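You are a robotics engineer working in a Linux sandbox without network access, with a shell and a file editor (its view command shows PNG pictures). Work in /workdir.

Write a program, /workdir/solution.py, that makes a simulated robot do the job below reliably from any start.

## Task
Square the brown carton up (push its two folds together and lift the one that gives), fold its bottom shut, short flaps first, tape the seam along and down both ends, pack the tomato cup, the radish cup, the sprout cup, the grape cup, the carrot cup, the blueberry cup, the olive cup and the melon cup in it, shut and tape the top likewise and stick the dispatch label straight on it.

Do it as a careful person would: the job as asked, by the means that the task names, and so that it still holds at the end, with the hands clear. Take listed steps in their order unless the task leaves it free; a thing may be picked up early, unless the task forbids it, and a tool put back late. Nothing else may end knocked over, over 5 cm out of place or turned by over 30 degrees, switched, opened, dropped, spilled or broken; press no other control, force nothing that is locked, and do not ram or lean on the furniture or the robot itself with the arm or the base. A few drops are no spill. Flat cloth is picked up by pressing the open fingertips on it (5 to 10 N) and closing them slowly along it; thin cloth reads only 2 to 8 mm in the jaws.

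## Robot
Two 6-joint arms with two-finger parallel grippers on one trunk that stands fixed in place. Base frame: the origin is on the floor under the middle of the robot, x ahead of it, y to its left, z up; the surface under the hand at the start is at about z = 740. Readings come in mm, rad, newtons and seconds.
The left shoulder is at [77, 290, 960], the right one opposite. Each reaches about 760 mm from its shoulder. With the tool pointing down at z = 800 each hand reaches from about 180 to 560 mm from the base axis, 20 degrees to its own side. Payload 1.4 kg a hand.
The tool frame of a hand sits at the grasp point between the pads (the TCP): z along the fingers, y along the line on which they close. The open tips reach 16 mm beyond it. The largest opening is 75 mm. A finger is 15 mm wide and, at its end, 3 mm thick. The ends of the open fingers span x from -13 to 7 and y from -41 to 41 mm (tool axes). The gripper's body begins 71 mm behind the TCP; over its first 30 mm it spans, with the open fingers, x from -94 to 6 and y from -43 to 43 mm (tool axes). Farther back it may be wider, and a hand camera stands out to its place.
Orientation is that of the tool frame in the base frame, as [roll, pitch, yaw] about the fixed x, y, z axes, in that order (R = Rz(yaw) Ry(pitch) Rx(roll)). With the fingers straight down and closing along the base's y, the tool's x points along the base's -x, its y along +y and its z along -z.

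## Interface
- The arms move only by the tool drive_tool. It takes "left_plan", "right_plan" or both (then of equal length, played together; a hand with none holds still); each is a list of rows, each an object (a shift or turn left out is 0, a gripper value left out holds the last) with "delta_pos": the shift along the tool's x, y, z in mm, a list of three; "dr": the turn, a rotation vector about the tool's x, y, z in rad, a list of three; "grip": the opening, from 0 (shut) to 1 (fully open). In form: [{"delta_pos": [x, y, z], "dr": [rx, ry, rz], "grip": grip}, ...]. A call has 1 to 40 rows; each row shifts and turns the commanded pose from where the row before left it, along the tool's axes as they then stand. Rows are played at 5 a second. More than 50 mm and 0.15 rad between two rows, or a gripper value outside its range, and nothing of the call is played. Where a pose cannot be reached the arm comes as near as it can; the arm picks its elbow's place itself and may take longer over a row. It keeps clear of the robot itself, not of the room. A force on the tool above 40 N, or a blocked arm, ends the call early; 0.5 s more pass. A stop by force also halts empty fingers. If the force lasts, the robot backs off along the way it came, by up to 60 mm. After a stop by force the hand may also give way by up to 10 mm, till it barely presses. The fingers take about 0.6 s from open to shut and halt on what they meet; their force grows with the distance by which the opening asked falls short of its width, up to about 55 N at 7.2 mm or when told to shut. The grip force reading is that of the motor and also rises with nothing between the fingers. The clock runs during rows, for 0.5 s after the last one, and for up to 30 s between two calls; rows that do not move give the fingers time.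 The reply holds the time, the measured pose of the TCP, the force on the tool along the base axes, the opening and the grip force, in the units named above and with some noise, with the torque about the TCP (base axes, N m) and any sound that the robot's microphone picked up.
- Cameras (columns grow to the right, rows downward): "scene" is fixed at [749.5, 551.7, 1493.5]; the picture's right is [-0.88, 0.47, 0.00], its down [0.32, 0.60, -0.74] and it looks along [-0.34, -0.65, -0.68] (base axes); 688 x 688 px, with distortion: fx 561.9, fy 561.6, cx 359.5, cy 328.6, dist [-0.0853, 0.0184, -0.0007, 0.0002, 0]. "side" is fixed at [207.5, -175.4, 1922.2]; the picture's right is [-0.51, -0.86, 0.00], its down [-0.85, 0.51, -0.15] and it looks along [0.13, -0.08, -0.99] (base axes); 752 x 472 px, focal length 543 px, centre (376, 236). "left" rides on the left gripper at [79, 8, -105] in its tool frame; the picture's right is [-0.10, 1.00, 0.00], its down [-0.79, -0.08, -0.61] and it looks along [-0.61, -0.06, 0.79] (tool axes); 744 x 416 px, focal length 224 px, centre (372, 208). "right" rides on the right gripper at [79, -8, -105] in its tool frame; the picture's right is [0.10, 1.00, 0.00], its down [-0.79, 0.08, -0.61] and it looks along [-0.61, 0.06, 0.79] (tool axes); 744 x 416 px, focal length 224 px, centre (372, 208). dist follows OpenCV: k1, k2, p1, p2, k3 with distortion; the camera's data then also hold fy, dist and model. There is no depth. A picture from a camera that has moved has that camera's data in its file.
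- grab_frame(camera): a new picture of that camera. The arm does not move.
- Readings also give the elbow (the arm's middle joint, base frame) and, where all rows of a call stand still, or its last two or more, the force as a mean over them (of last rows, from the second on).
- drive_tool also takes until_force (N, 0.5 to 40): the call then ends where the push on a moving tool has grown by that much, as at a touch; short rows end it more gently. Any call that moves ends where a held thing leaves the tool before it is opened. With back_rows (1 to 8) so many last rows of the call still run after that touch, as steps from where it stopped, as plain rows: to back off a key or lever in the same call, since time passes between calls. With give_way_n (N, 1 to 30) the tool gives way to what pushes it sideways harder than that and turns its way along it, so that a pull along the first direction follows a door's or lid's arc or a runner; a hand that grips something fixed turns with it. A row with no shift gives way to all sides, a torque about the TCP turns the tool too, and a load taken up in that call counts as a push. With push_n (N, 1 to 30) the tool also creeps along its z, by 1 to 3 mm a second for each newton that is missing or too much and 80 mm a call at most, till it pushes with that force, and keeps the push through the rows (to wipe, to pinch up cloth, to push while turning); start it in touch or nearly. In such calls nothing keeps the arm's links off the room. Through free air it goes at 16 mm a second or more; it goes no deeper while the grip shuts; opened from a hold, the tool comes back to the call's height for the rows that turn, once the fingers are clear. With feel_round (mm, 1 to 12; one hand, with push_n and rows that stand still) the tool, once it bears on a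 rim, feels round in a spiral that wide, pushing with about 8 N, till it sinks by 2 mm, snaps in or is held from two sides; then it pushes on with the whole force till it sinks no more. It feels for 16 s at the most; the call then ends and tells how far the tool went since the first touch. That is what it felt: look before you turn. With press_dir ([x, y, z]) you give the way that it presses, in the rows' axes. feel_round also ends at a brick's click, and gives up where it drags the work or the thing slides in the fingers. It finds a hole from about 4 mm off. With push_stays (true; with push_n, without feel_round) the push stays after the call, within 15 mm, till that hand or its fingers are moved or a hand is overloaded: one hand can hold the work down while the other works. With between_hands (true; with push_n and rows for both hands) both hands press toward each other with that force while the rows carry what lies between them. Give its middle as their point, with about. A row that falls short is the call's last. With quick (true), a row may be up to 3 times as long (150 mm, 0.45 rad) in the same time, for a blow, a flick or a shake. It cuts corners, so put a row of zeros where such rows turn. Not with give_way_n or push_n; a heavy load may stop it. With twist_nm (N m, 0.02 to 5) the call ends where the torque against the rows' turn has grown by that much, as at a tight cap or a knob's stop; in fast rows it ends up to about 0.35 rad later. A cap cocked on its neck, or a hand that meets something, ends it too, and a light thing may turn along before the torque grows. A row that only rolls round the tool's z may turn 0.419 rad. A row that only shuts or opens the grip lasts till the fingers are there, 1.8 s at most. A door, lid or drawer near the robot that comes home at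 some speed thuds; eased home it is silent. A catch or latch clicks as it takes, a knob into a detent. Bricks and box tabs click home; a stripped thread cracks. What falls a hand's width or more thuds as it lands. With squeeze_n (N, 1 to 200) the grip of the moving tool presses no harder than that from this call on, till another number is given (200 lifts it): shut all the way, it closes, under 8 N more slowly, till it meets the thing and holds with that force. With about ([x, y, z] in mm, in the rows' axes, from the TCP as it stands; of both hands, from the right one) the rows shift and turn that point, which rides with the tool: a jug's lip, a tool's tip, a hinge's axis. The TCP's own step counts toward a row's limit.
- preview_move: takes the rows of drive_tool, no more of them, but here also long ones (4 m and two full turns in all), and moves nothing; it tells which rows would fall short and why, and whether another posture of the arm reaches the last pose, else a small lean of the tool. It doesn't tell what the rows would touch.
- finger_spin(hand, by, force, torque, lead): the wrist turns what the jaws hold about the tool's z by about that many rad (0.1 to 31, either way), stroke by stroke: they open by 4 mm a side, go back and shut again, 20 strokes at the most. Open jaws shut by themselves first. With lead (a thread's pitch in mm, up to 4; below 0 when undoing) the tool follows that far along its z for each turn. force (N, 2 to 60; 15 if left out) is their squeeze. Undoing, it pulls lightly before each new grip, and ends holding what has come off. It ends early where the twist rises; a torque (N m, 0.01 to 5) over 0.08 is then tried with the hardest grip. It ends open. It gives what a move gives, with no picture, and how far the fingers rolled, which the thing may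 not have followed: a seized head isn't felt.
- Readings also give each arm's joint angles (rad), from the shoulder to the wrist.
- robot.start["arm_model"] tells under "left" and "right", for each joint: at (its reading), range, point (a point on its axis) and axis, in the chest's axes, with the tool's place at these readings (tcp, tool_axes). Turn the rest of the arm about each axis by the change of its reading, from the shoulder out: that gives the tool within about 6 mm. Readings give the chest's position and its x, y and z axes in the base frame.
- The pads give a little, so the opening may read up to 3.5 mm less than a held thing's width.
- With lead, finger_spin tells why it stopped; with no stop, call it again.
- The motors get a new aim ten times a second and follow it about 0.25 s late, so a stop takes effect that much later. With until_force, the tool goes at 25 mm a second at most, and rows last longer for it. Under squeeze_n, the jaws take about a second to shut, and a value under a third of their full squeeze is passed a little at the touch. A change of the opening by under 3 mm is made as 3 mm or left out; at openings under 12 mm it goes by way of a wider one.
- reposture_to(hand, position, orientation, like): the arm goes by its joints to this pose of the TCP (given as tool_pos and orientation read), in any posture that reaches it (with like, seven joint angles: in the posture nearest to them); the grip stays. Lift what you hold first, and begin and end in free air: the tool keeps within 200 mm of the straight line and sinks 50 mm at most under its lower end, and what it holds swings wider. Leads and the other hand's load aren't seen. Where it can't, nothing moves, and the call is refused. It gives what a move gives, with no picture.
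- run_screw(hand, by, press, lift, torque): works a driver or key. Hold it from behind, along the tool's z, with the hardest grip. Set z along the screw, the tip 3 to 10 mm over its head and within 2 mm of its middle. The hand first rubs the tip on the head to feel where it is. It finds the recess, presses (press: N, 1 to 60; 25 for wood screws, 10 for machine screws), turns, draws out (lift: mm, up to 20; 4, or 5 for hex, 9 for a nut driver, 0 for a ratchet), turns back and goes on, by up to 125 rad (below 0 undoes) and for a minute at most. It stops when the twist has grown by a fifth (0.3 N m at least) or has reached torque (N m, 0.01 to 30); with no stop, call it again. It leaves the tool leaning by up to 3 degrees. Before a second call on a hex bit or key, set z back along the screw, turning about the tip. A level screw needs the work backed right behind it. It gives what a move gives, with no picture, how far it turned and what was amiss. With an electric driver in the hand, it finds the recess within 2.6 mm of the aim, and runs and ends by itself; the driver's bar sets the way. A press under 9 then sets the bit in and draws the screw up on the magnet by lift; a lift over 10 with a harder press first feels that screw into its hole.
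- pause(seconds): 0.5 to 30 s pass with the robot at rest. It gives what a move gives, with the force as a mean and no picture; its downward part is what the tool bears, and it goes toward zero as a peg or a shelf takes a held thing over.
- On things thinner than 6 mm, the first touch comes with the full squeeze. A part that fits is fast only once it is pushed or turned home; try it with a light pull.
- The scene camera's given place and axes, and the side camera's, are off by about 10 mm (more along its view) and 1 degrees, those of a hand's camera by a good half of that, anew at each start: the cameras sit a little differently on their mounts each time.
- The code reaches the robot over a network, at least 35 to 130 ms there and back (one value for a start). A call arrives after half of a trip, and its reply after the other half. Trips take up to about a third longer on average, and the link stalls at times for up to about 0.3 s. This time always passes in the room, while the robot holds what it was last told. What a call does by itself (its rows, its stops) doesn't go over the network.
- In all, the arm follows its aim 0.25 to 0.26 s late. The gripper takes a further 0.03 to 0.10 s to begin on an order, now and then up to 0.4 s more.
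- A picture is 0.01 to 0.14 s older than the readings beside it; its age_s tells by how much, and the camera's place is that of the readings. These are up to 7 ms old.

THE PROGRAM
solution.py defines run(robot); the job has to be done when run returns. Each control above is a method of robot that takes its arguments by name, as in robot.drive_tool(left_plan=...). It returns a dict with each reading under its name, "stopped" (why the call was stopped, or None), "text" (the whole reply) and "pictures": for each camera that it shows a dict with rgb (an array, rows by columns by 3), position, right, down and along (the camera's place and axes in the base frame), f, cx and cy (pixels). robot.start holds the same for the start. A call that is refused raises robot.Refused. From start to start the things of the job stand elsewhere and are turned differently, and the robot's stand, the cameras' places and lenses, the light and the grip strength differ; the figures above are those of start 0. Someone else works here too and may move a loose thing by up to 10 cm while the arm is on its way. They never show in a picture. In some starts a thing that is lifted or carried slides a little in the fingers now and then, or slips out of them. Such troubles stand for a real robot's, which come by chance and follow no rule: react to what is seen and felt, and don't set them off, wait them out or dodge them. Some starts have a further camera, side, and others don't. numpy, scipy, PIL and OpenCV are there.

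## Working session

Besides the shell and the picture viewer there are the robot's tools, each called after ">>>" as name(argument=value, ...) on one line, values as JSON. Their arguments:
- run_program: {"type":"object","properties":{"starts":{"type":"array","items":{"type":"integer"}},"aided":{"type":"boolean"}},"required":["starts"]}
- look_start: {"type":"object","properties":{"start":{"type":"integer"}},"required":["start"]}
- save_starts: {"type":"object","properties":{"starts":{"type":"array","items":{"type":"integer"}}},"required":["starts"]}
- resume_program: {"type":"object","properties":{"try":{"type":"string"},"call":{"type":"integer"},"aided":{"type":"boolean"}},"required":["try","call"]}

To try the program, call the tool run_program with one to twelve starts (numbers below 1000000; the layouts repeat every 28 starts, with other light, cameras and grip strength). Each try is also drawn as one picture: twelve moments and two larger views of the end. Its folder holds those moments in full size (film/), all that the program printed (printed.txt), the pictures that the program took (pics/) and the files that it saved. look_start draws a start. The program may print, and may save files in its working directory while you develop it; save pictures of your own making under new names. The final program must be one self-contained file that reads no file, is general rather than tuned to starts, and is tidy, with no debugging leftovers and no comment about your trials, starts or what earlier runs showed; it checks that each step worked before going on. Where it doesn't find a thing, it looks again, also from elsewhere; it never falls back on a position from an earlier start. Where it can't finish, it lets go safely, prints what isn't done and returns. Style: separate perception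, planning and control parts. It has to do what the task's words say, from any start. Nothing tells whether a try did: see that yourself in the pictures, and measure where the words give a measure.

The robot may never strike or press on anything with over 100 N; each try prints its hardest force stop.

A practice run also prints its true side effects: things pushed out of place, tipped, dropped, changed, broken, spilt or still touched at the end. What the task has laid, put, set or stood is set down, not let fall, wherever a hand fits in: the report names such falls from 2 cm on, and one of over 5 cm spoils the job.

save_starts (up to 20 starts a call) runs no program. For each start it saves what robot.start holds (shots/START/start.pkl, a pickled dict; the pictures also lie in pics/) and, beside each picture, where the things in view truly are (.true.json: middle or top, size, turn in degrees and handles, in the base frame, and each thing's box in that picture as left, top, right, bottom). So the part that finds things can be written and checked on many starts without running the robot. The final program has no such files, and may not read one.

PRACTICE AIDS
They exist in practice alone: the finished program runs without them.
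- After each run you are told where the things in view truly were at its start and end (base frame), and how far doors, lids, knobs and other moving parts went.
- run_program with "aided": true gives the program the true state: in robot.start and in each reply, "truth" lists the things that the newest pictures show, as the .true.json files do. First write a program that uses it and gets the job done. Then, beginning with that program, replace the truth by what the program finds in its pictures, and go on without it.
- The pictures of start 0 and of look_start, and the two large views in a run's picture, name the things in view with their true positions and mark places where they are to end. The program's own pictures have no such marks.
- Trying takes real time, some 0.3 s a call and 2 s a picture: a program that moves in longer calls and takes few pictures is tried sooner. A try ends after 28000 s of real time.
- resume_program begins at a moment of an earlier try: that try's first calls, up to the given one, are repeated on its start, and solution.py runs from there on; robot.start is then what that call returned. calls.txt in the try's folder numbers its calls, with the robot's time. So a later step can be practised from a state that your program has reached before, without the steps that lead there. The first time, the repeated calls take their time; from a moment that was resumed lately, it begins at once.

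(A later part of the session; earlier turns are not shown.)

>>> run_program(starts=[0], aided=true)

```text
start 0: the program ran to its end; ended at 20 s after 22 calls; force stops 0; side effects: none; picture: runs/003_start0/film.png
truly, at the start (base frame, mm): brown carton middle [383.0, -72.0, 742.0], turned -83.0 degrees; tomato cup middle [296.0, 189.0, 770.0], turned -66.0 degrees; brown carton inside top [341.0, -78.0, 828.0], turned -83.0 degrees; radish cup middle [264.0, -635.0, 770.0], turned -117.0 degrees; sprout cup middle [413.0, 146.0, 770.0], turned 91.0 degrees; grape cup middle [600.0, 62.0, 770.0], turned -28.0 degrees; carrot cup middle [525.0, 180.0, 770.0], turned 127.0 degrees; blueberry cup middle [469.0, 275.0, 770.0], turned 0.0 degrees; olive cup middle [655.0, 269.0, 770.0], turned -64.0 degrees; melon cup middle [579.0, -77.0, 770.0], turned 51.0 degrees; dispatch label middle [388.0, -591.0, 815.0], turned -86.0 degrees; brown carton back bottom flap middle [314.0, -252.0, 752.0], turned to 0.0 degrees (shut 90.0, open 0.0); brown carton back wall middle [405.0, -241.0, 752.0], turned to 178.0 degrees (shut 90.0, open 0.0); brown carton front bottom flap middle [292.0, -84.0, 742.0], turned to 0.0 degrees (shut 90.0, open 0.0); brown carton back top flap middle [495.0, -229.0, 752.0], turned to 0.0 degrees (shut 90.0, open 0.0); brown carton left bottom flap middle [291.0, -44.0, 749.0], turned to 0.0 degrees (shut 90.0, open 0.0)
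truly, at the end (base frame, mm): brown carton middle [383.0, -72.0, 742.0], turned -83.0 degrees; tomato cup middle [296.0, 189.0, 770.0], turned -66.0 degrees; brown carton inside top [341.0, -78.0, 828.0], turned -83.0 degrees; radish cup middle [264.0, -635.0, 770.0], turned -117.0 degrees; sprout cup middle [413.0, 146.0, 770.0], turned 91.0 degrees; grape cup middle [600.0, 62.0, 770.0], turned -28.0 degrees; carrot cup middle [525.0, 180.0, 770.0], turned 127.0 degrees; blueberry cup middle [469.0, 275.0, 770.0], turned 0.0 degrees; olive cup middle [655.0, 269.0, 770.0], turned -64.0 degrees; melon cup middle [579.0, -77.0, 770.0], turned 51.0 degrees; dispatch label middle [388.0, -591.0, 815.0], turned -86.0 degrees; brown carton front top flap middle [474.0, -61.0, 742.0], turned to 0.0 degrees (shut 90.0, open 0.0); brown carton left top flap middle [465.0, -21.0, 749.0], turned to 0.0 degrees (shut 90.0, open 0.0); leaflet middle [774.0, -119.0, 873.0], turned -90.0 degrees; brown carton back top flap middle [495.0, -229.0, 752.0], turned to 0.0 degrees (shut 90.0, open 0.0); brown carton left wall middle [378.0, -32.0, 749.0], turned to 2.0 degrees (shut 90.0, open 0.0)
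truly, parts that move: brown carton back bottom flap turns from 90 (shut) to 0 (open) degrees: 0 at the start, 0 to 0 on the way, 0 at the end; brown carton back wall turns from 90 (shut) to 0 (open) degrees: 178 at the start, 178 to 178 on the way, 178 at the end; brown carton front bottom flap turns from 90 (shut) to 0 (open) degrees: 0 at the start, 0 to 0 on the way, 0 at the end; brown carton back top flap turns from 90 (shut) to 0 (open) degrees: 0 at the start, 0 to 0 on the way, 0 at the end; brown carton left bottom flap turns from 90 (shut) to 0 (open) degrees: 0 at the start, 0 to 0 on the way, 0 at the end; brown carton right wall turns from 90 (shut) to 0 (open) degrees: 2 at the start, 2 to 2 on the way, 2 at the end; brown carton right bottom flap turns from 90 (shut) to 0 (open) degrees: -0 at the start, -0 to -0 on the way, -0 at the end; brown carton right top flap turns from 90 (shut) to 0 (open) degrees: -0 at the start, -0 to -0 on the way, -0 at the end
 1222.9]
right_tool_pos: [345.5, -192.9, 973.9]
right_orientation: [-3.14, 0.005, -3.136]
right_ft_force: [-0.4, 0.1, 0.3]
right_moment: [0.0, 0.02, -0.02]
right_opening: 74.9
right_gripper_force: 0.0
right_joint angles: [0.316, 0.281, 0.0, 1.527, 1.328, 1.574, 0.311]
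right_elbow: [149.1, -270.9, 1213.9]
left joints allow a turn about the tool's z of: [1.745, -2.443]
chest position: [0.0, 0.0, 960.0]
chest axes: [[1.0, 0.0, 0.0], [0.0, 1.0, 0.0], [0.0, 0.0, 1.0]]
left t 3.3 real 0.2 [ 300.  400. 1000.] err [ 0.2  0.2 -0.3] [ 0.4 -0.3  0.2] None [-3.0, -1.2, -1.6] []
left t 4.1 real 0.2 [ 300.  400. 1000.] err [ 0.2  0.2 -0.3] [ 0.4 -0.3  0.2] None [-2.8, -1.2, -2.1] []
left t 4.8 real 0.2 [ 300.  400. 1000.] err [ 0.2  0.2 -0.2] [ 0.4 -0.3  0.2] None [-2.7, -1.1, -1.7] []
left t 5.6 real 0.2 [ 300.  400. 1001.] err [-0.2  0.2 -0.3] [ 0.4 -0.2  0.2] None [-4.7, -2.0, -3.6] []
left t 6.3 real 0.6 [ 300.  400. 1003.] err [ 0.4  1.  -0.2] [ 0.4 -0.2  0.2] None [-3.5, -1.2, -2.1] []
left t 7.1 real 0.2 [ 300.  400. 1008.] err [0.5 1.  0. ] [ 0.4 -0.2  0.2] None [-3.3, -1.7, -2.9] []
left t 7.8 real 0.2 [ 300.  400. 1000.] err [-0.7  0.8 -0.1] [0.2 0.2 0.2] None [4.7, 1.8, 1.5] []
right t 10.1 real 0.5 [ 430. -400.  900.] err [-0.6 -1.3 -0.7] [-0.2  0.  -0.5] None [6.2, -0.9, 0.1] []
pic right real 0.3 None ['stopped', 'text', 'taken', 'truth', 'pictures']
right t 11.3 real 0.3 [ 480. -400.  850.] err [ 0.7 -1.5  0.6] [-0.2 -0.3  0.1] None [-9.7, 0.7, 0.0] []
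pic right real 0.8 None ['stopped', 'text', 'taken', 'truth', 'pictures']
right t 12.7 real 0.4 [ 380. -400.  850.] err [-0.1 -0.2 -1. ] [-0.2  0.2 -0.4] None [7.9, -1.3, -0.6] []
pic right real 0.5 None ['stopped', 'text', 'taken', 'truth', 'pictures']
right t 14.7 real 0.5 [ 380. -590.  900.] err [-0.7 -1.1 -0.5] [-0.4  0.  -0.5] None [-7.4, 6.2, -1.6] []
pic right real 0.4 None ['stopped', 'text', 'taken', 'truth', 'pictures']
right t 18.7 real 1.0 [ 480. -100. 1000.] err [-2.  -0.7 -1. ] [-0.3  0.3  0.2] None [-3.5, -2.3, -2.8] []
pic right real 0.9 None ['stopped', 'text', 'taken', 'truth', 'pictures']
right t 19.9 real 0.3 [ 560. -100. 1000.] err [-1.9 -0.4 -1.1] [ 0.1  0.1 -0.2] None [-7.8, -3.8, -2.8] []
pic right real 0.4 None ['stopped', 'text', 'taken', 'truth', 'pictures']
pic scene real 1.2 None ['stopped', 'text', 'taken', 'truth', 'pictures']
taken
right hand would fall short: row 1 (row 1: the arm is stretched; short by 107.0 mm and 0.0 rad; no clear posture reaches the last pose from here)
```

```bash
cd /workdir; ls runs runs/003_start0 runs/003_start0/*/; head -12 runs/003_start0/printed.txt; head -c 900 runs/003_start0/calls.txt
```

```text
runs:
003_start0

runs/003_start0:
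calls.txt
film
film.png
pics
printed.txt
solution.py

runs/003_start0/film/:
00_0s.png
01_0s.png
02_6s.png
03_6s.png
04_11s.png
05_11s.png
06_19s.png
07_19s.png
08_20s.png
09_20s.png
10_20s.png
11_20s.png

runs/003_start0/pics/:
000_left.json
000_left.png
000_right.json
000_right.png
000_scene.json
000_scene.png
000_side.json
000_side.png
011_right.json
011_right.png
014_right.json
014_right.png
016_right.json
016_right.png
018_right.json
018_right.png
021_right.json
021_right.png
023_right.json
023_right.png
024_scene.json
024_scene.png
['stopped', 'text', 't', 'left_tool_pos', 'left_orientation', 'left_ft_force', 'left_moment', 'left_opening', 'left_gripper_force', 'left_joint angles', 'left_elbow', 'right_tool_pos', 'right_orientation', 'right_ft_force', 'right_moment', 'right_opening', 'right_gripper_force', 'right_joint angles', 'right_elbow', 'chest position', 'chest axes', 'truth', 'pictures', 'arm_model']
['Refused', '__class__', '__delattr__', '__dict__', '__dir__', '__doc__', '__eq__', '__firstlineno__', '__format__', '__ge__', '__getattr__', '__getattribute__', '__getstate__', '__gt__', '__hash__', '__init__', '__init_subclass__', '__le__', '__lt__', '__module__', '__ne__', '__new__', '__reduce__', '__reduce_ex__', '__repr__', '__setattr__', '__sizeof__', '__static_attributes__', '__str__', '__subclasshook__', '__weakref__', '_answer', '_n', 'start']
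['brown carton', 'tomato cup', 'brown carton inside', 'radish cup', 'sprout cup', 'grape cup', 'carrot cup', 'blueberry cup', 'olive cup', 'melon cup', 'dispatch label', 'brown carton back bottom flap', 'brown carton back wall', 'brown carton front bottom flap', 'brown carton back top flap', 'brown carton left bottom flap']
left t 2.6 real 0.7 [ 300.  400. 1000.] err [ 0.1  0.1 -0.3] [ 0.4 -0.2  0.2] None [-5.4, -2.2, -3.2] []
t: 2.6
left_tool_pos: [300.1, 400.1, 999.7]
left_orientation: [3.135, 0.003, -3.138]
left_ft_force: [-5.4, -2.2, -3.2]
left_moment: [0.1, -0.04, 0.01]
left_opening: 74.9
left_gripper_force: 0.0
left_joint angles: [-0.337, 0.106, 0.0, 1.635, 1.395, 1.576, -0.333]
1 2.6 s drive_tool
2 3.3 s drive_tool
3 4.1 s drive_tool
4 4.8 s drive_tool
5 5.6 s drive_tool
6 6.3 s drive_tool
7 7.1 s drive_tool
8 7.8 s drive_tool
9 10.1 s drive_tool
10 10.1 s grab_frame
11 11.3 s drive_tool
12 11.3 s grab_frame
13 12.7 s drive_tool
14 12.7 s grab_frame
15 14.7 s drive_tool
16 14.7 s grab_frame
17 18.7 s drive_tool
18 18.8 s grab_frame
19 19.9 s drive_tool
20 19.9 s grab_frame
21 20.0 s grab_frame
22 20.1 s preview_move
```

```bash
cd /workdir; python3 -c "
import cv2,numpy as np,json
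ims=[cv2.imread(f'runs/003_start0/pics/{i}_right.png') for i in ['011','014','016','018','021','023']]
cv2.imwrite('tmp/b.png',np.vstack([np.hstack(ims[:2]),np.hstack(ims[2:4]),np.hstack(ims[4:])]))
"
```

```text
(no output)
```

View /workdir/tmp/b.png

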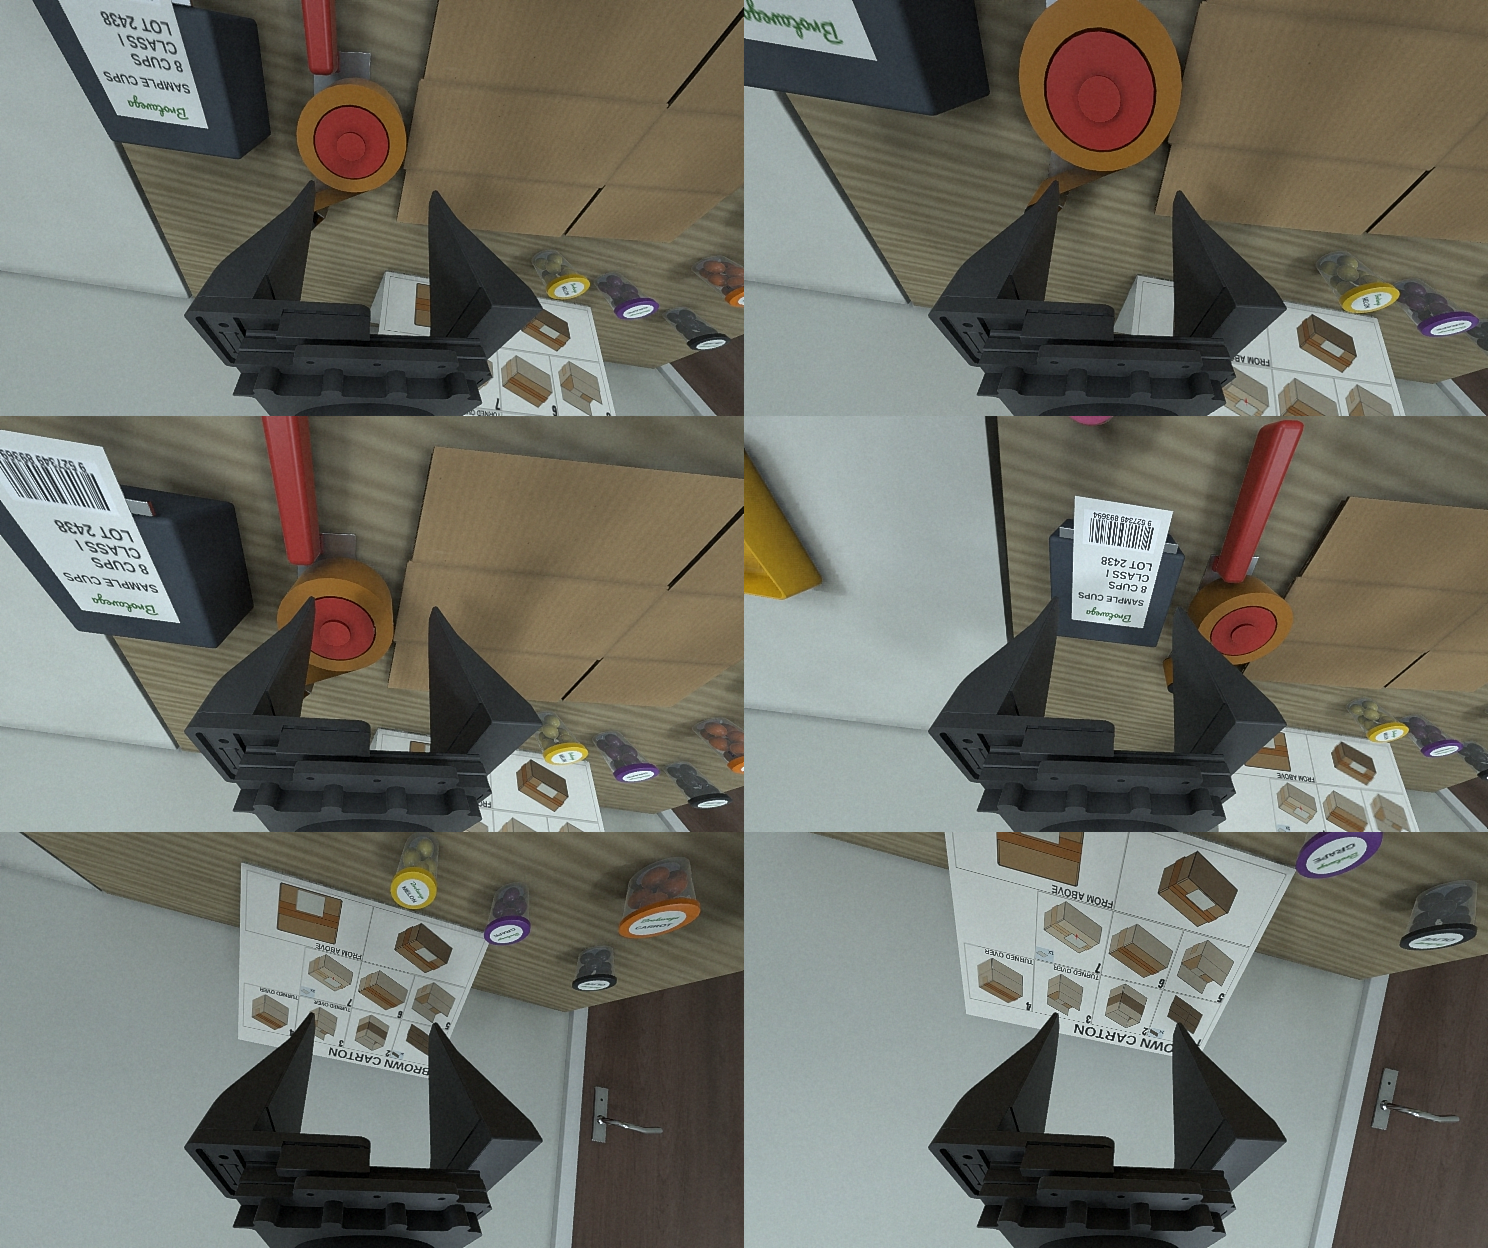

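View /workdir/runs/003_start0/film.png

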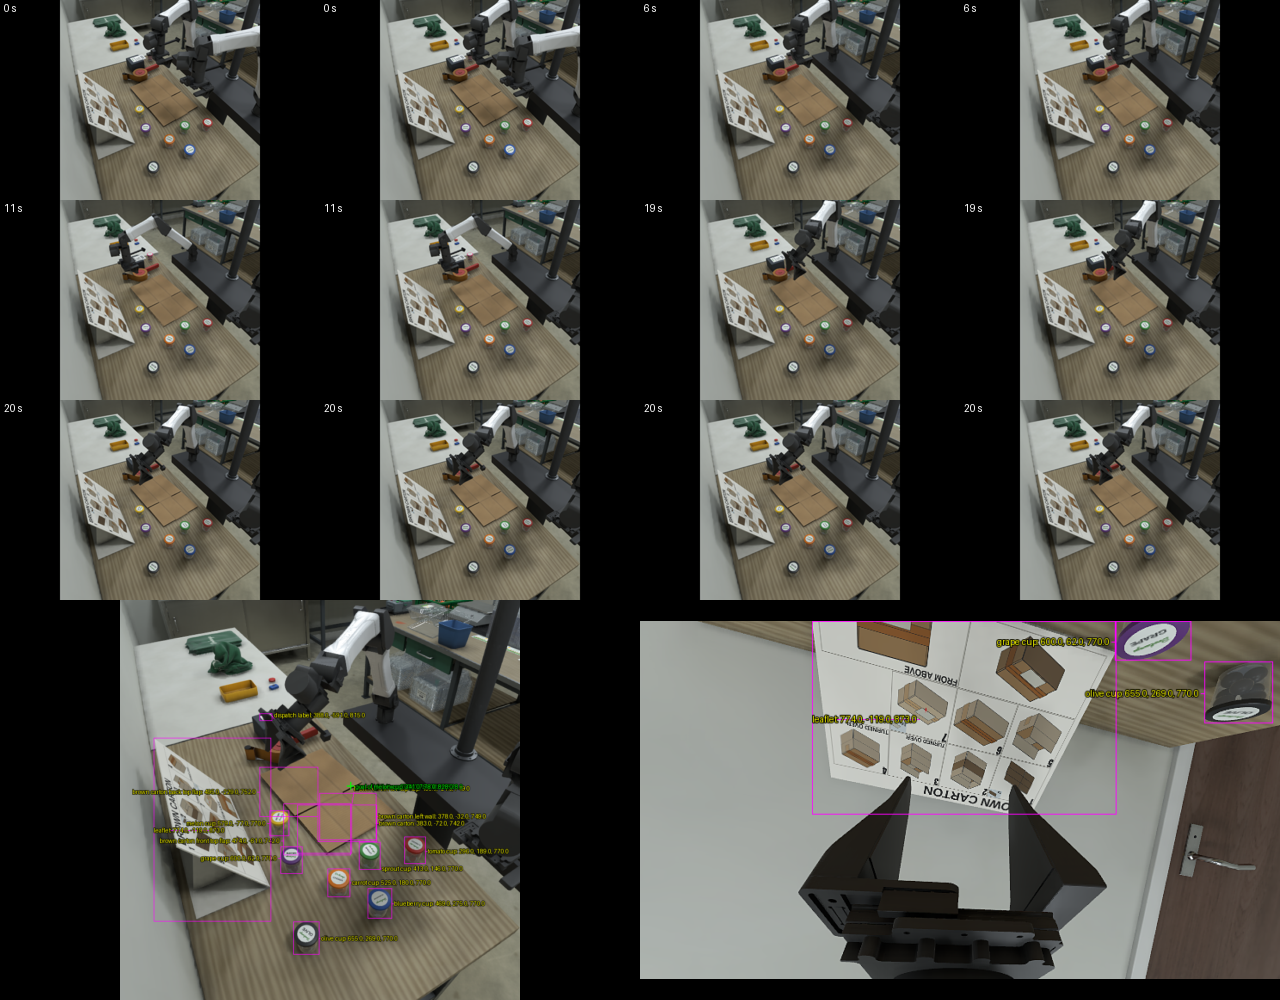

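```bash
cd /workdir && cat > dev/kin.py <<'EOF'
import math
import numpy as np
import cv2
from scipy.spatial.transform import Rotation

# ---------------------------------------------------------------- geometry

X, Y, Z = np.eye(3)
HANDS = ("left", "right")


def vec(*values):
    return np.array(values, float)


def unit(v):
    v = np.asarray(v, float)
    return v / max(float(np.linalg.norm(v)), 1e-12)


def norm(v):
    return float(np.linalg.norm(v))


def cross(a, b):
    return np.array([a[1] * b[2] - a[2] * b[1], a[2] * b[0] - a[0] * b[2], a[0] * b[1] - a[1] * b[0]])


def rot(rotvec):
    return cv2.Rodrigues(np.asarray(rotvec, float))[0]


def turn(axis, degrees):
    return rot(unit(axis) * math.radians(degrees))


def rotvec_of(R):
    return Rotation.from_matrix(R).as_rotvec()


def pose(R=None, p=(0, 0, 0)):
    T = np.eye(4)
    if R is not None:
        T[:3, :3] = R
    T[:3, 3] = p
    return T


def inv(T):
    return pose(T[:3, :3].T, -T[:3, :3].T @ T[:3, 3])


def apply(T, points):
    return np.asarray(points, float) @ T[:3, :3].T + T[:3, 3]


def shifted(T, d):
    return pose(T[:3, :3], T[:3, 3] + np.asarray(d, float))


def about(point, axis, degrees):
    """The rigid motion that turns about a line."""
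    R = turn(axis, degrees)
    point = np.asarray(point, float)
    return pose(R, point - R @ point)


def axes_zx(z, x):
    z = unit(z)
    x = unit(np.asarray(x, float) - z * np.dot(x, z))
    return np.column_stack([x, cross(z, x), z])


def axes_zy(z, y):
    z = unit(z)
    y = unit(np.asarray(y, float) - z * np.dot(y, z))
    return np.column_stack([cross(y, z), y, z])


def heading(degrees):
    return vec(math.cos(math.radians(degrees)), math.sin(math.radians(degrees)), 0)


def bearing(v):
    return math.degrees(math.atan2(v[1], v[0]))


def wrap(degrees, period=360.0):
    return (degrees + period / 2) % period - period / 2


def blend(A, B, s):
    return pose(A[:3, :3] @ rot(rotvec_of(A[:3, :3].T @ B[:3, :3]) * s), A[:3, 3] * (1 - s) + B[:3, 3] * s)


def gap(A, B):
    """Distance (mm) and angle (rad) between two poses."""
    c = (np.trace(A[:3, :3].T @ B[:3, :3]) - 1) / 2
    return norm(A[:3, 3] - B[:3, 3]), math.acos(max(-1.0, min(1.0, c)))


# -------------------------------------------------------------- kinematics

class Kinematics:
    """Forward and closed-form inverse kinematics of one arm, from the robot's arm model."""

    USED = [0, 1, 3, 4, 5, 6]

    def __init__(self, start, hand):
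        model = start["arm_model"][hand]
        chest = pose(np.array(start["chest axes"], float).T, start["chest position"])
        self.q0 = np.array(model["at"], float)[self.USED]
        self.low, self.high = np.array(model["range"], float)[self.USED].T
        self.points = apply(chest, np.array(model["point"], float)[self.USED])
        self.axes = np.array([unit(chest[:3, :3] @ a) for a in np.array(model["axis"], float)[self.USED]])
        tool = np.array(model["tool_axes"], float)
        self.tool0 = chest @ pose(axes_zx(tool[2], tool[0]), model["tcp"])
        pts, ax = self.points, self.axes
        self.wrist0 = pts[5] + ax[5] * np.dot(pts[4] - pts[5], ax[5])
        self.wrist_in_tool = apply(inv(self.tool0), self.wrist0)
        self.base = pts[0]
        self.side0 = ax[1]
        self.out0 = cross(self.side0, Z)
        flat = lambda p: vec(np.dot(p - self.base, self.out0), p[2])
        self.shoulder2 = flat(pts[1])
        links = [flat(pts[2]) - flat(pts[1]), flat(pts[3]) - flat(pts[2]), flat(self.wrist0) - flat(pts[3])]
        self.length = [norm(v) for v in links]
        self.pitch0 = [-math.atan2(v[1], v[0]) for v in links]

    def chain(self, q):
        """The motion of each link from the model's posture."""
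        T, out = np.eye(4), []
        for k in range(6):
            R = rot(self.axes[k] * (q[k] - self.q0[k]))
            T = T @ pose(R, self.points[k] - R @ self.points[k])
            out.append(T)
        return out

    def forward(self, q):
        return self.chain(q)[-1] @ self.tool0

    def skeleton(self, q):
        """Shoulder, elbow, wrist pitch joint and wrist centre, and the tool's pose."""
        c = self.chain(q)
        pts = [apply(c[0], self.points[1]), apply(c[1], self.points[2]), apply(c[2], self.points[3]),
               apply(c[3], self.wrist0)]
        return np.array(pts), c[-1] @ self.tool0

    def inverse(self, T):
        """Joint angles for a tool pose (limits unchecked), or None where the arm is too short."""
        w = apply(T, self.wrist_in_tool) - self.base
        azimuth = math.atan2(w[1], w[0])
        out = vec(math.cos(azimuth), math.sin(azimuth), 0)
        side = cross(Z, out)
        q = self.q0.copy()
        swing = math.radians(wrap(math.degrees(azimuth) - bearing(self.out0)))
        q[0] += swing * np.sign(self.axes[0][2])
        q[0] = (q[0] + math.pi - 0.2) % (2 * math.pi) - math.pi + 0.2
        z = T[:3, 2]
        pitch = -math.atan2(z[2], np.dot(z, out))
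        if pitch < -1.9:
            pitch += 2 * math.pi
        r = math.hypot(w[0], w[1]) - self.length[2] * math.cos(pitch) - self.shoulder2[0]
        h = w[2] + self.base[2] + self.length[2] * math.sin(pitch) - self.shoulder2[1]
        a, b, d = self.length[0], self.length[1], math.hypot(r, h)
        if d >= a + b or d <= abs(a - b):
            return None
        line = -math.atan2(h, r)
        upper = line - math.acos((a * a + d * d - b * b) / (2 * a * d))
        fore = line + math.acos((b * b + d * d - a * a) / (2 * b * d))
        q[1] += upper - self.pitch0[0]
        q[2] += fore - self.pitch0[1] - (upper - self.pitch0[0])
        q[3] += pitch - self.pitch0[2] - (fore - self.pitch0[1])
        rest = (rot(Z * swing) @ rot(self.side0 * (pitch - self.pitch0[2]))).T @ T[:3, :3]
        yaw_axis, z0 = self.axes[4], self.tool0[:3, 2]
        yaw = math.atan2(np.dot(cross(z0, rest[:, 2]), yaw_axis), np.dot(z0, rest[:, 2]))
        q[4] += yaw
        x0, x = self.tool0[:3, 0], rot(-yaw_axis * yaw) @ rest[:, 0]
        q[5] += math.atan2(np.dot(cross(x0, x), self.axes[5]), np.dot(x0, x))
        q[5] = (q[5] + math.pi) % (2 * math.pi) - math.pi
        return q

    def margin(self, q):
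        """How far (rad) the posture is from its nearest joint limit; below 0 beyond one."""
        if q is None:
            return -9.0
        return float(min((q - self.low).min(), (self.high - q).min()))

    def slack(self, T):
        return self.margin(self.inverse(T))
EOF
cat > tmp/t.py <<'EOF'
import sys,pickle,time; sys.path.insert(0,'dev')
from kin import *
np.set_printoptions(precision=3,suppress=True,linewidth=200)
rng=np.random.default_rng(0)
for st in [0,3,5]:
  s=pickle.load(open(f'shots/{st}/start.pkl','rb'))
  for h in HANDS:
    K=Kinematics(s,h)
    print(K.length,K.shoulder2,K.wrist_in_tool,K.base)
    errs=[]
    t=time.time()
    for i in range(500):
        q=rng.uniform(K.low,K.high); q[0]=rng.uniform(-1.5,1.5); q[1]=rng.uniform(-.5,1.5); q[2]=rng.uniform(.3,2)
        T=K.forward(q); q2=K.inverse(T)
        if q2 is None: errs.append(99); continue
        errs.append(np.abs(q2-q).max())
    print(np.percentile(errs,[50,80,90,99]),time.time()-t)
s=pickle.load(open(f'shots/0/start.pkl','rb'))
K=Kinematics(s,'left')
print(K.forward(np.array([-0.337, 0.106,1.635, 1.395, 1.576, -0.333])))
EOF
python3 tmp/t.py
```

```text
[264.01418319856657, 252.29754049106919, 73.94401772476819] [ 20.014 960.   ] [ -44.022   -0.058 -166.286] [ 60.  300.  919.1]
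[0.    0.001 0.002 6.283] 0.046875715255737305
[263.9903216509156, 252.1966288082098, 74.08774377838081] [ 19.986 960.   ] [ -44.048    0.    -166.266] [  60.  -300.   919.1]
[0.001 0.001 0.003 6.284] 0.04733443260192871
[263.95417585214807, 252.25926994287627, 74.04053996948609] [ 19.982 960.   ] [ -43.968    0.016 -166.212] [ 60.  300.  919.1]
[0.    0.001 0.001 6.283] 0.04719734191894531
[264.0222873421839, 252.2695554964495, 73.95983949061473] [ 20.001 960.   ] [ -44.016   -0.054 -166.336] [  60.  -300.   919.1]
[0.001 0.002 0.004 6.284] 0.04664754867553711
[263.9788990823089, 252.28263771705986, 73.96457583369542] [ 20.  959.9] [ -43.965    0.003 -166.321] [ 60. 300. 919.]
[0.    0.    0.001 6.283] 0.04644775390625
[264.0237469473053, 252.26388907520086, 74.00314363766033] [ 19.942 959.9  ] [ -44.067   -0.039 -166.347] [  60. -300.  919.]
[0.    0.    0.001 6.283] 0.046643733978271484
[[ -1.     -0.004   0.004 299.706]
 [ -0.004   1.      0.007 400.186]
 [ -0.004   0.007  -1.    999.726]
 [  0.      0.      0.      1.   ]]
```

```bash
cd /workdir && cat > dev/ctl.py <<'EOF'
# ----------------------------------------------------------------- control

class Rig:
    def __init__(self, robot, model=None):
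        self.robot = robot
        self.state = robot.start
        base = robot.start if "arm_model" in robot.start else model
        self.kin = {h: Kinematics(base, h) for h in HANDS}
        self.aim = {h: self.read(h) for h in HANDS}
        self.truth = {}
        self.note(robot.start)
        self.verbose = True

    def note(self, r):
        for t in r.get("truth", []) or []:
            self.truth[t["name"]] = t

    def read(self, hand):
        R = Rotation.from_euler("xyz", self.state[hand + "_orientation"]).as_matrix()
        return pose(R, self.state[hand + "_tool_pos"])

    def joints(self, hand):
        return np.array(self.state[hand + "_joint angles"], float)[Kinematics.USED]

    def force(self, hand):
        return np.array(self.state[hand + "_ft_force"], float)

    def opening(self, hand):
        return self.state[hand + "_opening"]

    def play(self, paths, tag="", **options):
        """paths: hand -> list of (pose, grip or None), one a row."""
        n = max(len(p) for p in paths.values())
        paths = {h: list(p) + [(p[-1][0], None)] * (n - len(p)) for h, p in paths.items()}
        for h, p in paths.items():
            s = min(self.kin[h].slack(T) for T, g in p)
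            if s < 0.0:
                print("   !! slack", h, tag, round(s, 2), [round(self.kin[h].slack(T), 2) for T, g in p])
        for first in range(0, n, 40):
            plans = {}
            for h, path in paths.items():
                rows = []
                for T, grip in path[first:first + 40]:
                    step = inv(self.aim[h]) @ T
                    row = {"delta_pos": step[:3, 3].tolist(), "dr": rotvec_of(step[:3, :3]).tolist()}
                    if grip is not None:
                        row["grip"] = float(grip)
                    rows.append(row)
                    self.aim[h] = T
                plans[h + "_plan"] = rows
            self.state = self.robot.drive_tool(**plans, **options)
            self.note(self.state)
            if self.verbose:
                self.report(paths, tag)
            if self.state["stopped"] or any(k in options for k in ("push_n", "give_way_n")):
                for h in paths:
                    self.aim[h] = self.read(h)
            if self.state["stopped"]:
                return self.state["stopped"]
        return None

    def report(self, hands, tag):
        s = "%5.1f %-10s" % (self.state["t"], tag)
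        for h in hands:
            T, A = self.read(h), self.aim[h]
            s += " %s p%s e%s a%.1f F%s o%.1f" % (h[0].upper(), np.round(T[:3, 3]).astype(int), np.round(T[:3, 3] - A[:3, 3], 1),
                                         math.degrees(gap(T, A)[1]), np.round(self.force(h)).astype(int), self.opening(h))
        extra = [l for l in self.state["text"].split("\n") if not l.startswith(("t:", "left_", "right_", "chest", "left joints", "right joints", "truth"))]
        print(s, self.state["stopped"] or "", " | ".join(extra)[:300])

    def line(self, start, poses, step=30.0, swing=0.12, grip=None):
        out, A = [], start
        for B in poses:
            d, a = gap(A, B)
            n = max(1, math.ceil(d / step - 1e-6), math.ceil(a / swing - 1e-6))
            out += [(blend(A, B, (i + 1) / n), grip) for i in range(n)]
            A = B
        return out

    def move(self, hand, *poses, step=30.0, swing=0.12, grip=None, tag="", **options):
        return self.play({hand: self.line(self.aim[hand], poses, step, swing, grip)}, tag, **options)

    def both(self, lefts, rights, step=30.0, swing=0.12, grips=(None, None), tag="", **options):
        paths = {h: [] for h in HANDS}
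        A = [self.aim[h] for h in HANDS]
        for B in zip(lefts, rights):
            n = max(len(self.line(a, [b], step, swing)) for a, b in zip(A, B))
            for h, a, b, g in zip(HANDS, A, B, grips):
                paths[h] += [(blend(a, b, (i + 1) / n), g) for i in range(n)]
            A = B
        return self.play(paths, tag, **options)

    def jpath(self, hand, T, grip=None):
        K = self.kin[hand]
        qa, qb = K.inverse(self.aim[hand]), K.inverse(T)
        if qa is None:
            qa = self.joints(hand)
        fine = [K.forward(qa + (qb - qa) * s) for s in np.linspace(0, 1, 101)[1:-1]] + [T]
        out, last, prev = [], self.aim[hand], self.aim[hand]
        for P in fine:
            d, a = gap(last, P)
            if d > 42 or a > 0.135:
                out.append((prev, grip))
                last = prev
            prev = P
        return out + [(T, grip)]

    def jmove(self, hand, T, grip=None, tag=""):
        return self.play({hand: self.jpath(hand, T, grip)}, tag)

    def grip(self, hand, value, rows=1, **options):
        return self.play({hand: [(self.aim[hand], value)] * rows}, "grip", **options)

    def snap(self, camera):
        r = self.robot.grab_frame(camera=camera)
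        self.note(r)
        return r["pictures"][camera]

    def show(self, *keys):
        for n, t in self.truth.items():
            if any(k in n for k in keys):
                print("      ", n.replace("brown ", ""), {k: v for k, v in t.items() if k in ("centre", "top", "yaw", "tilt", "now", "handles")})


CAM = {"left": pose(axes_zx([-0.61, -0.06, 0.79], [-0.10, 1.0, 0.0]), [79, 8, -105]),
       "right": pose(axes_zx([-0.61, 0.06, 0.79], [0.10, 1.0, 0.0]), [79, -8, -105])}


def view_pose(rig, hand, target, direction, distance, low=790):
    """Dev only: a reachable pose whose camera sees the target along about that direction."""
    best = None
    d = unit(direction)
    for u in (0, -0.5, 0.5, -0.9, 0.9):
        for v in (-0.45, -0.25, -0.6):
            ray = unit([u, v, 1])
            R0 = Rotation.align_vectors([d], [ray])[0].as_matrix()
            for roll in range(0, 360, 10):
                T = pose(turn(d, roll) @ R0, np.asarray(target) - d * distance) @ inv(CAM[hand])
                pts = apply(T, [[0, 41, 16], [0, -41, 16], [-94, 43, -71], [-94, -43, -71], [90, 0, -105]])
                if pts[:, 2].min() < low:
                    continue
                s = min(rig.kin[hand].slack(T), 0.3) - 0.15 * abs(u) - 0.1 * abs(v + 0.45)
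                if rig.kin[hand].slack(T) > 0.03 and (best is None or s > best[0]):
                    best = (s, T)
    return best and best[1]


np.set_printoptions(precision=1, suppress=True, linewidth=220)
EOF
cat > mk.sh <<'EOF'
#!/bin/bash
# usage: mk.sh exp.py  -> solution.py = kin + ctl + exp
cd /workdir; cat dev/kin.py dev/ctl.py "$@" > solution.py; python3 -m py_compile solution.py
EOF
chmod +x mk.sh
cat > dev/e1.py <<'EOF'
def run(robot):
    g=Rig(robot)
    g.show('gun')
    tip=vec(545,-340,770)
    def look(h,t,d,dist,low=805):
        T=view_pose(g,h,t,d,dist,low)
        if T is None: print('no view',t,d); return
        up=shifted(g.aim[h],[0,0,max(0,900-g.aim[h][2,3])])
        g.move(h,up); 
        g.jmove(h,shifted(T,[0,0,50]) if g.kin[h].slack(shifted(T,[0,0,50]))>0 else T); g.move(h,T); g.snap(h)
    look('right',tip,[0,0,-1],170)
    look('right',vec(470,-340,770),[0,0,-1],200)
    look('right',tip,[0,1,-1],170)
    look('right',tip,[0,-1,-1],170)
    look('right',tip,[1,1,-1],170)
    look('right',tip,[-0.4,0.3,-1],170)
    look('right',vec(330,-370,770),[0,0,-1],200)
    look('right',vec(400,-350,770),[0,-1,-1],220)
    g.show('gun','label','leaf')
    look('left',vec(800,-20,873),[1,0,-0.7],260,850)
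EOF
./mk.sh dev/e1.py
cat > mont.py <<'EOF'
import sys,glob,cv2,numpy as np,os
# mont.py run pattern [cols] [scale] [first:last]
run=sys.argv[1]
if run=='last': run=sorted(glob.glob('runs/*'),key=os.path.getmtime)[-1]
elif not os.path.isdir(run): run=glob.glob(f'runs/{int(run):03d}_*')[0]
pats=sys.argv[2].split(',')
fs=sorted(f for p in pats for f in glob.glob(f'{run}/pics/*{p}*.png') if not os.path.basename(f).startswith('000'))
cols=int(sys.argv[3]) if len(sys.argv)>3 else 2
sc=float(sys.argv[4]) if len(sys.argv)>4 else 1
if len(sys.argv)>5 and sys.argv[5]!=':':
    a,b=sys.argv[5].split(':'); fs=fs[int(a) if a else None:int(b) if b else None]
crop=[int(v) for v in sys.argv[6].split(',')] if len(sys.argv)>6 else None
ims=[]
for f in fs:
    im=cv2.imread(f)
    if crop: im=im[crop[1]:crop[3],crop[0]:crop[2]]
    im=cv2.resize(im,None,fx=sc,fy=sc,interpolation=cv2.INTER_AREA if sc<1 else cv2.INTER_CUBIC)
    cv2.putText(im,os.path.basename(f)[:-4],(4,14),0,0.5,(0,255,255),1); ims.append(im)
H=max(i.shape[0] for i in ims);W=max(i.shape[1] for i in ims)
rows=(len(ims)+cols-1)//cols
out=np.zeros((rows*H,cols*W,3),np.uint8)
for k,i in enumerate(ims): out[k//cols*H:k//cols*H+i.shape[0],k%cols*W:k%cols*W+i.shape[1]]=i
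cv2.imwrite('tmp/m.png',out); print(run,len(ims),out.shape)
EOF
```

```text
(no output)
```

>>> run_program(starts=[8], aided=true)

```text
start 8: the program ran to its end; ended at 50 s after 36 calls; force stops 2, the hardest at 40 N; side effects: none; picture: runs/004_start8/film.png
truly, at the start (base frame, mm): brown carton middle [408.0, 50.0, 742.0], turned -76.0 degrees; tomato cup middle [371.0, 306.0, 770.0], turned -105.0 degrees; brown carton inside top [368.0, 39.0, 828.0], turned -76.0 degrees; radish cup middle [346.0, -505.0, 770.0], turned 162.0 degrees; sprout cup middle [264.0, 454.0, 770.0], turned 172.0 degrees; grape cup middle [276.0, 249.0, 770.0], turned 7.0 degrees; carrot cup middle [493.0, 305.0, 770.0], turned 127.0 degrees; blueberry cup middle [439.0, 463.0, 770.0], turned 61.0 degrees; olive cup middle [611.0, -8.0, 770.0], turned -152.0 degrees; melon cup middle [704.0, 360.0, 770.0], turned -4.0 degrees; dispatch label middle [514.0, -479.0, 815.0], turned -88.0 degrees; red tape gun middle [404.0, -341.0, 769.0], turned 10.0 degrees; brown carton left wall middle [399.0, 88.0, 749.0], turned to 2.0 degrees (shut 90.0, open 0.0); brown carton left bottom flap middle [314.0, 67.0, 749.0], turned to 0.0 degrees (shut 90.0, open 0.0); brown carton left top flap middle [483.0, 110.0, 749.0], turned to 0.0 degrees (shut 90.0, open 0.0); brown carton front bottom flap middle [320.0, 27.0, 742.0], turned to 0.0 degrees (shut 90.0, open 0.0)
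truly, at the end (base frame, mm): brown carton middle [408.0, 50.0, 742.0], turned -76.0 degrees; tomato cup middle [371.0, 306.0, 770.0], turned -105.0 degrees; brown carton inside top [368.0, 39.0, 828.0], turned -76.0 degrees; radish cup middle [346.0, -505.0, 770.0], turned 162.0 degrees; sprout cup middle [264.0, 454.0, 770.0], turned 172.0 degrees; grape cup middle [276.0, 249.0, 770.0], turned 7.0 degrees; carrot cup middle [493.0, 305.0, 770.0], turned 127.0 degrees; blueberry cup middle [439.0, 463.0, 770.0], turned 61.0 degrees; olive cup middle [611.0, -8.0, 770.0], turned -152.0 degrees; melon cup middle [704.0, 360.0, 770.0], turned -4.0 degrees; dispatch label middle [514.0, -479.0, 815.0], turned -88.0 degrees; red tape gun middle [404.0, -341.0, 769.0], turned 10.0 degrees; leaflet middle [774.0, -20.0, 873.0], turned -90.0 degrees; label feeder middle [540.0, -479.0, 777.0], turned -88.0 degrees; brown carton right top flap middle [545.0, -132.0, 745.0], turned to -0.0 degrees (shut 90.0, open 0.0); brown carton right wall middle [461.0, -154.0, 745.0], turned to 2.0 degrees (shut 90.0, open 0.0)
truly, parts that move: brown carton left wall turns from 90 (shut) to 0 (open) degrees: 2 at the start, 2 to 2 on the way, 2 at the end; brown carton left bottom flap turns from 90 (shut) to 0 (open) degrees: 0 at the start, 0 to 0 on the way, 0 at the end; brown carton left top flap turns from 90 (shut) to 0 (open) degrees: 0 at the start, 0 to 0 on the way, 0 at the end; brown carton front bottom flap turns from 90 (shut) to 0 (open) degrees: 0 at the start, 0 to 0 on the way, 0 at the end; brown carton right bottom flap turns from 90 (shut) to 0 (open) degrees: -0 at the start, -0 to -0 on the way, -0 at the end; brown carton back bottom flap turns from 90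 (shut) to 0 (open) degrees: 0 at the start, 0 to 0 on the way, 0 at the end; brown carton back top flap turns from 90 (shut) to 0 (open) degrees: 0 at the start, 0 to 0 on the way, 0 at the end; brown carton back wall turns from 90 (shut) to 0 (open) degrees: 178 at the start, 178 to 178 on the way, 178 at the end
m and 0.0 rad) | stops so far: 1, the hardest at 40 N | stopped in row 3 (right hand): the force on the tool passed its limit at 40 N (the readings are from after the st
 40.4            R p[ 624 -290  798] e[ 293.8  132.7 -101.5] a167.4 F[11  1  0] o75.0 stopped in row 1 (right hand): the force on the tool passed its limit at 40 N (the readings are from after the stop); the commanded pose is now the measured one stops so far: 2, the hardest at 40 N | stopped in row 1 (right hand): the force on the tool passed its limit at 40 N (the readings are from after the stop); the commanded pose is now the measured one
   !! slack right  -1.05 [0.32, 0.19, 0.05, -0.09, -0.22, -0.37, -0.51, -0.66, -0.81, -0.96, -1.05, -0.89, -0.73, -0.58, -0.42, -0.26, -0.11, 0.05, 0.2, 0.35, 0.49, 0.63, 0.61, 0.6, 0.59]
 41.9            R p[ 581 -306  802] e[251.  116.7 -47.5] a145.1 F[11  0 -2] o75.0  right hand out of reach, approached as far as the arm can: row 4 (row 4: joint 6 at its end (1 is at the shoulder); short by 8.0 mm and 0.07 rad) | stops so far: 2, the hardest at 40 N
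 42.8            R p[ 586 -310  822] e[255.9 112.2 -78.5] a145.1 F[10  0 -2] o75.0  right hand out of reach, approached as far as the arm can: row 1 (row 1: joint 6 at its end (1 is at the shoulder); short by 9.0 mm and 0.017 rad) | stops so far: 2, the hardest at 40 N
 43.5            R p[ 588 -311  824] e[ 170.2    4.  -101.5] a167.9 F[ 3 -1  0] o75.0  right hand out of reach, approached as far as the arm can: row 1 (row 1: joint 6 at its end (1 is at the shoulder); short by 17.0 mm and 0.122 rad) | stops so far: 2, the hardest at 40 N
 44.5            R p[ 589 -317  799] e[170.9  -2.6 -76.3] a168.4 F[-8  0  1] o75.0  right hand out of reach, approached as far as the arm can: row 2 (row 2: joint 6 at its end (1 is at the shoulder); short by 28.0 mm and 0.017 rad) | stops so far: 2, the hardest at 40 N
       dispatch label {'centre': [514.0, -479.0, 815.0], 'yaw': -88.0, 'tilt': 0}
       red tape gun {'centre': [404.0, -341.0, 769.0], 'yaw': 10.0, 'tilt': 0, 'handles': [[315.0, -374.0, 769.0]]}
       label feeder {'centre': [540.0, -479.0, 777.0], 'yaw': -88.0, 'tilt': 0}
 45.4            L p[326 222 974] e[0. 0. 0.] a0.0 F[0 0 0] o75.0  stops so far: 2, the hardest at 40 N
 48.6            L p[ 693   35 1011] e[-1.   4.4 -3.5] a1.2 F[ 4 -1  1] o75.0  stops so far: 2, the hardest at 40 N
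 49.5            L p[695  32 969] e[1.4 1.8 5. ] a1.0 F[-10   4  -1] o75.0  stops so far: 2, the hardest at 40 N
```

```bash
cd /workdir; cut -c1-260 runs/004_start8/printed.txt | head -30; python3 mont.py 4 right,left 2 1 0:6
```

```text
       red tape gun {'centre': [404.0, -341.0, 769.0], 'yaw': 10.0, 'tilt': 0, 'handles': [[315.0, -374.0, 769.0]]}
  0.8            R p[ 292 -410  970] e[-0.2 -0.2 -0.1] a0.0 F[ 0 -1  0] o75.0  
  4.5            R p[ 533 -406  875] e[-0.7 -1.1 -0.9] a0.5 F[10 -4 -2] o75.0  
  5.5            R p[ 533 -406  831] e[-0.5 -1.1  5. ] a0.5 F[ 7 -3  7] o75.0  
  6.8            R p[ 547 -411  899] e[13.2 -5.7 -0.8] a3.9 F[-10   4  -3] o75.0  
  7.8            R p[ 470 -393  896] e[-0.  -0.5 -3.2] a0.6 F[ 6 -3  0] o75.0  
  8.7            R p[ 470 -393  850] e[ 0.3 -0.2  0.7] a0.6 F[-1  0  3] o75.0  
  9.8            R p[ 470 -394  899] e[-0.6 -1.5 -0.8] a0.5 F[ 2  0 -3] o75.0  
 16.0            R p[ 573 -338  907] e[-0.4 -2.4 -2.2] a0.7 F[ 4 -3  0] o75.0  
 17.0            R p[ 572 -335  862] e[-1.   0.3  2.7] a0.3 F[ 0 -1  2] o75.0  
 18.0            R p[ 574 -336  898] e[ 0.9 -0.6 -2. ] a0.4 F[ 2  0 -3] o75.0  
 24.6            R p[ 547 -343  892] e[ 1.5 -0.4  0.1] a0.7 F[-8 -2 -2] o75.0  
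 25.6            R p[ 543 -343  841] e[-2.4 -1.  -1.1] a0.5 F[9 0 0] o75.0  
 26.7            R p[ 549 -343  900] e[ 4.1 -0.9  0.3] a1.6 F[-10  -2  -1] o75.0  
 32.3            R p[ 516 -332  884] e[-0.8 -1.3 -2. ] a0.8 F[ 1  1 -1] o75.0  
 33.2            R p[ 517 -332  837] e[ 0.2 -0.3  1.8] a0.4 F[0 1 2] o75.0  
 34.5            R p[ 514 -331  898] e[-2.1  0.2 -1.6] a0.5 F[ 0  1 -2] o75.0  
 36.3            R p[ 605 -290  833] e[5.3 1.6 3.4] a1.1 F[-11   0   0] o75.0  
 37.1            R p[ 602 -290  830] e[2.3 1.5 0.8] a0.5 F[-11   1   0] o75.0  
   !! slack right  -9.0 [0.22, 0.06, -9.0]
 39.7            R p[ 637 -289  814] e[ 36.9   3.  -86.4] a5.9 F[-27  -2  -7] o75.0 stopped in row 3 (right hand): the force on the tool passed its limit at 40 N (the readings are from after the stop); the commanded pose is now the measured one right hand out 
 40.4            R p[ 624 -290  798] e[ 293.8  132.7 -101.5] a167.4 F[11  1  0] o75.0 stopped in row 1 (right hand): the force on the tool passed its limit at 40 N (the readings are from after the stop); the commanded pose is now the measured one stops so far:
   !! slack right  -1.05 [0.32, 0.19, 0.05, -0.09, -0.22, -0.37, -0.51, -0.66, -0.81, -0.96, -1.05, -0.89, -0.73, -0.58, -0.42, -0.26, -0.11, 0.05, 0.2, 0.35, 0.49, 0.63, 0.61, 0.6, 0.59]
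 41.9            R p[ 581 -306  802] e[251.  116.7 -47.5] a145.1 F[11  0 -2] o75.0  right hand out of reach, approached as far as the arm can: row 4 (row 4: joint 6 at its end (1 is at the shoulder); short by 8.0 mm and 0.07 rad) | stops so far: 2, the hardest
 42.8            R p[ 586 -310  822] e[255.9 112.2 -78.5] a145.1 F[10  0 -2] o75.0  right hand out of reach, approached as far as the arm can: row 1 (row 1: joint 6 at its end (1 is at the shoulder); short by 9.0 mm and 0.017 rad) | stops so far: 2, the hardes
 43.5            R p[ 588 -311  824] e[ 170.2    4.  -101.5] a167.9 F[ 3 -1  0] o75.0  right hand out of reach, approached as far as the arm can: row 1 (row 1: joint 6 at its end (1 is at the shoulder); short by 17.0 mm and 0.122 rad) | stops so far: 2, the ha
 44.5            R p[ 589 -317  799] e[170.9  -2.6 -76.3] a168.4 F[-8  0  1] o75.0  right hand out of reach, approached as far as the arm can: row 2 (row 2: joint 6 at its end (1 is at the shoulder); short by 28.0 mm and 0.017 rad) | stops so far: 2, the harde
       dispatch label {'centre': [514.0, -479.0, 815.0], 'yaw': -88.0, 'tilt': 0}
       red tape gun {'centre': [404.0, -341.0, 769.0], 'yaw': 10.0, 'tilt': 0, 'handles': [[315.0, -374.0, 769.0]]}
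       label feeder {'centre': [540.0, -479.0, 777.0], 'yaw': -88.0, 'tilt': 0}
runs/004_start8 6 (1248, 1488, 3)
```

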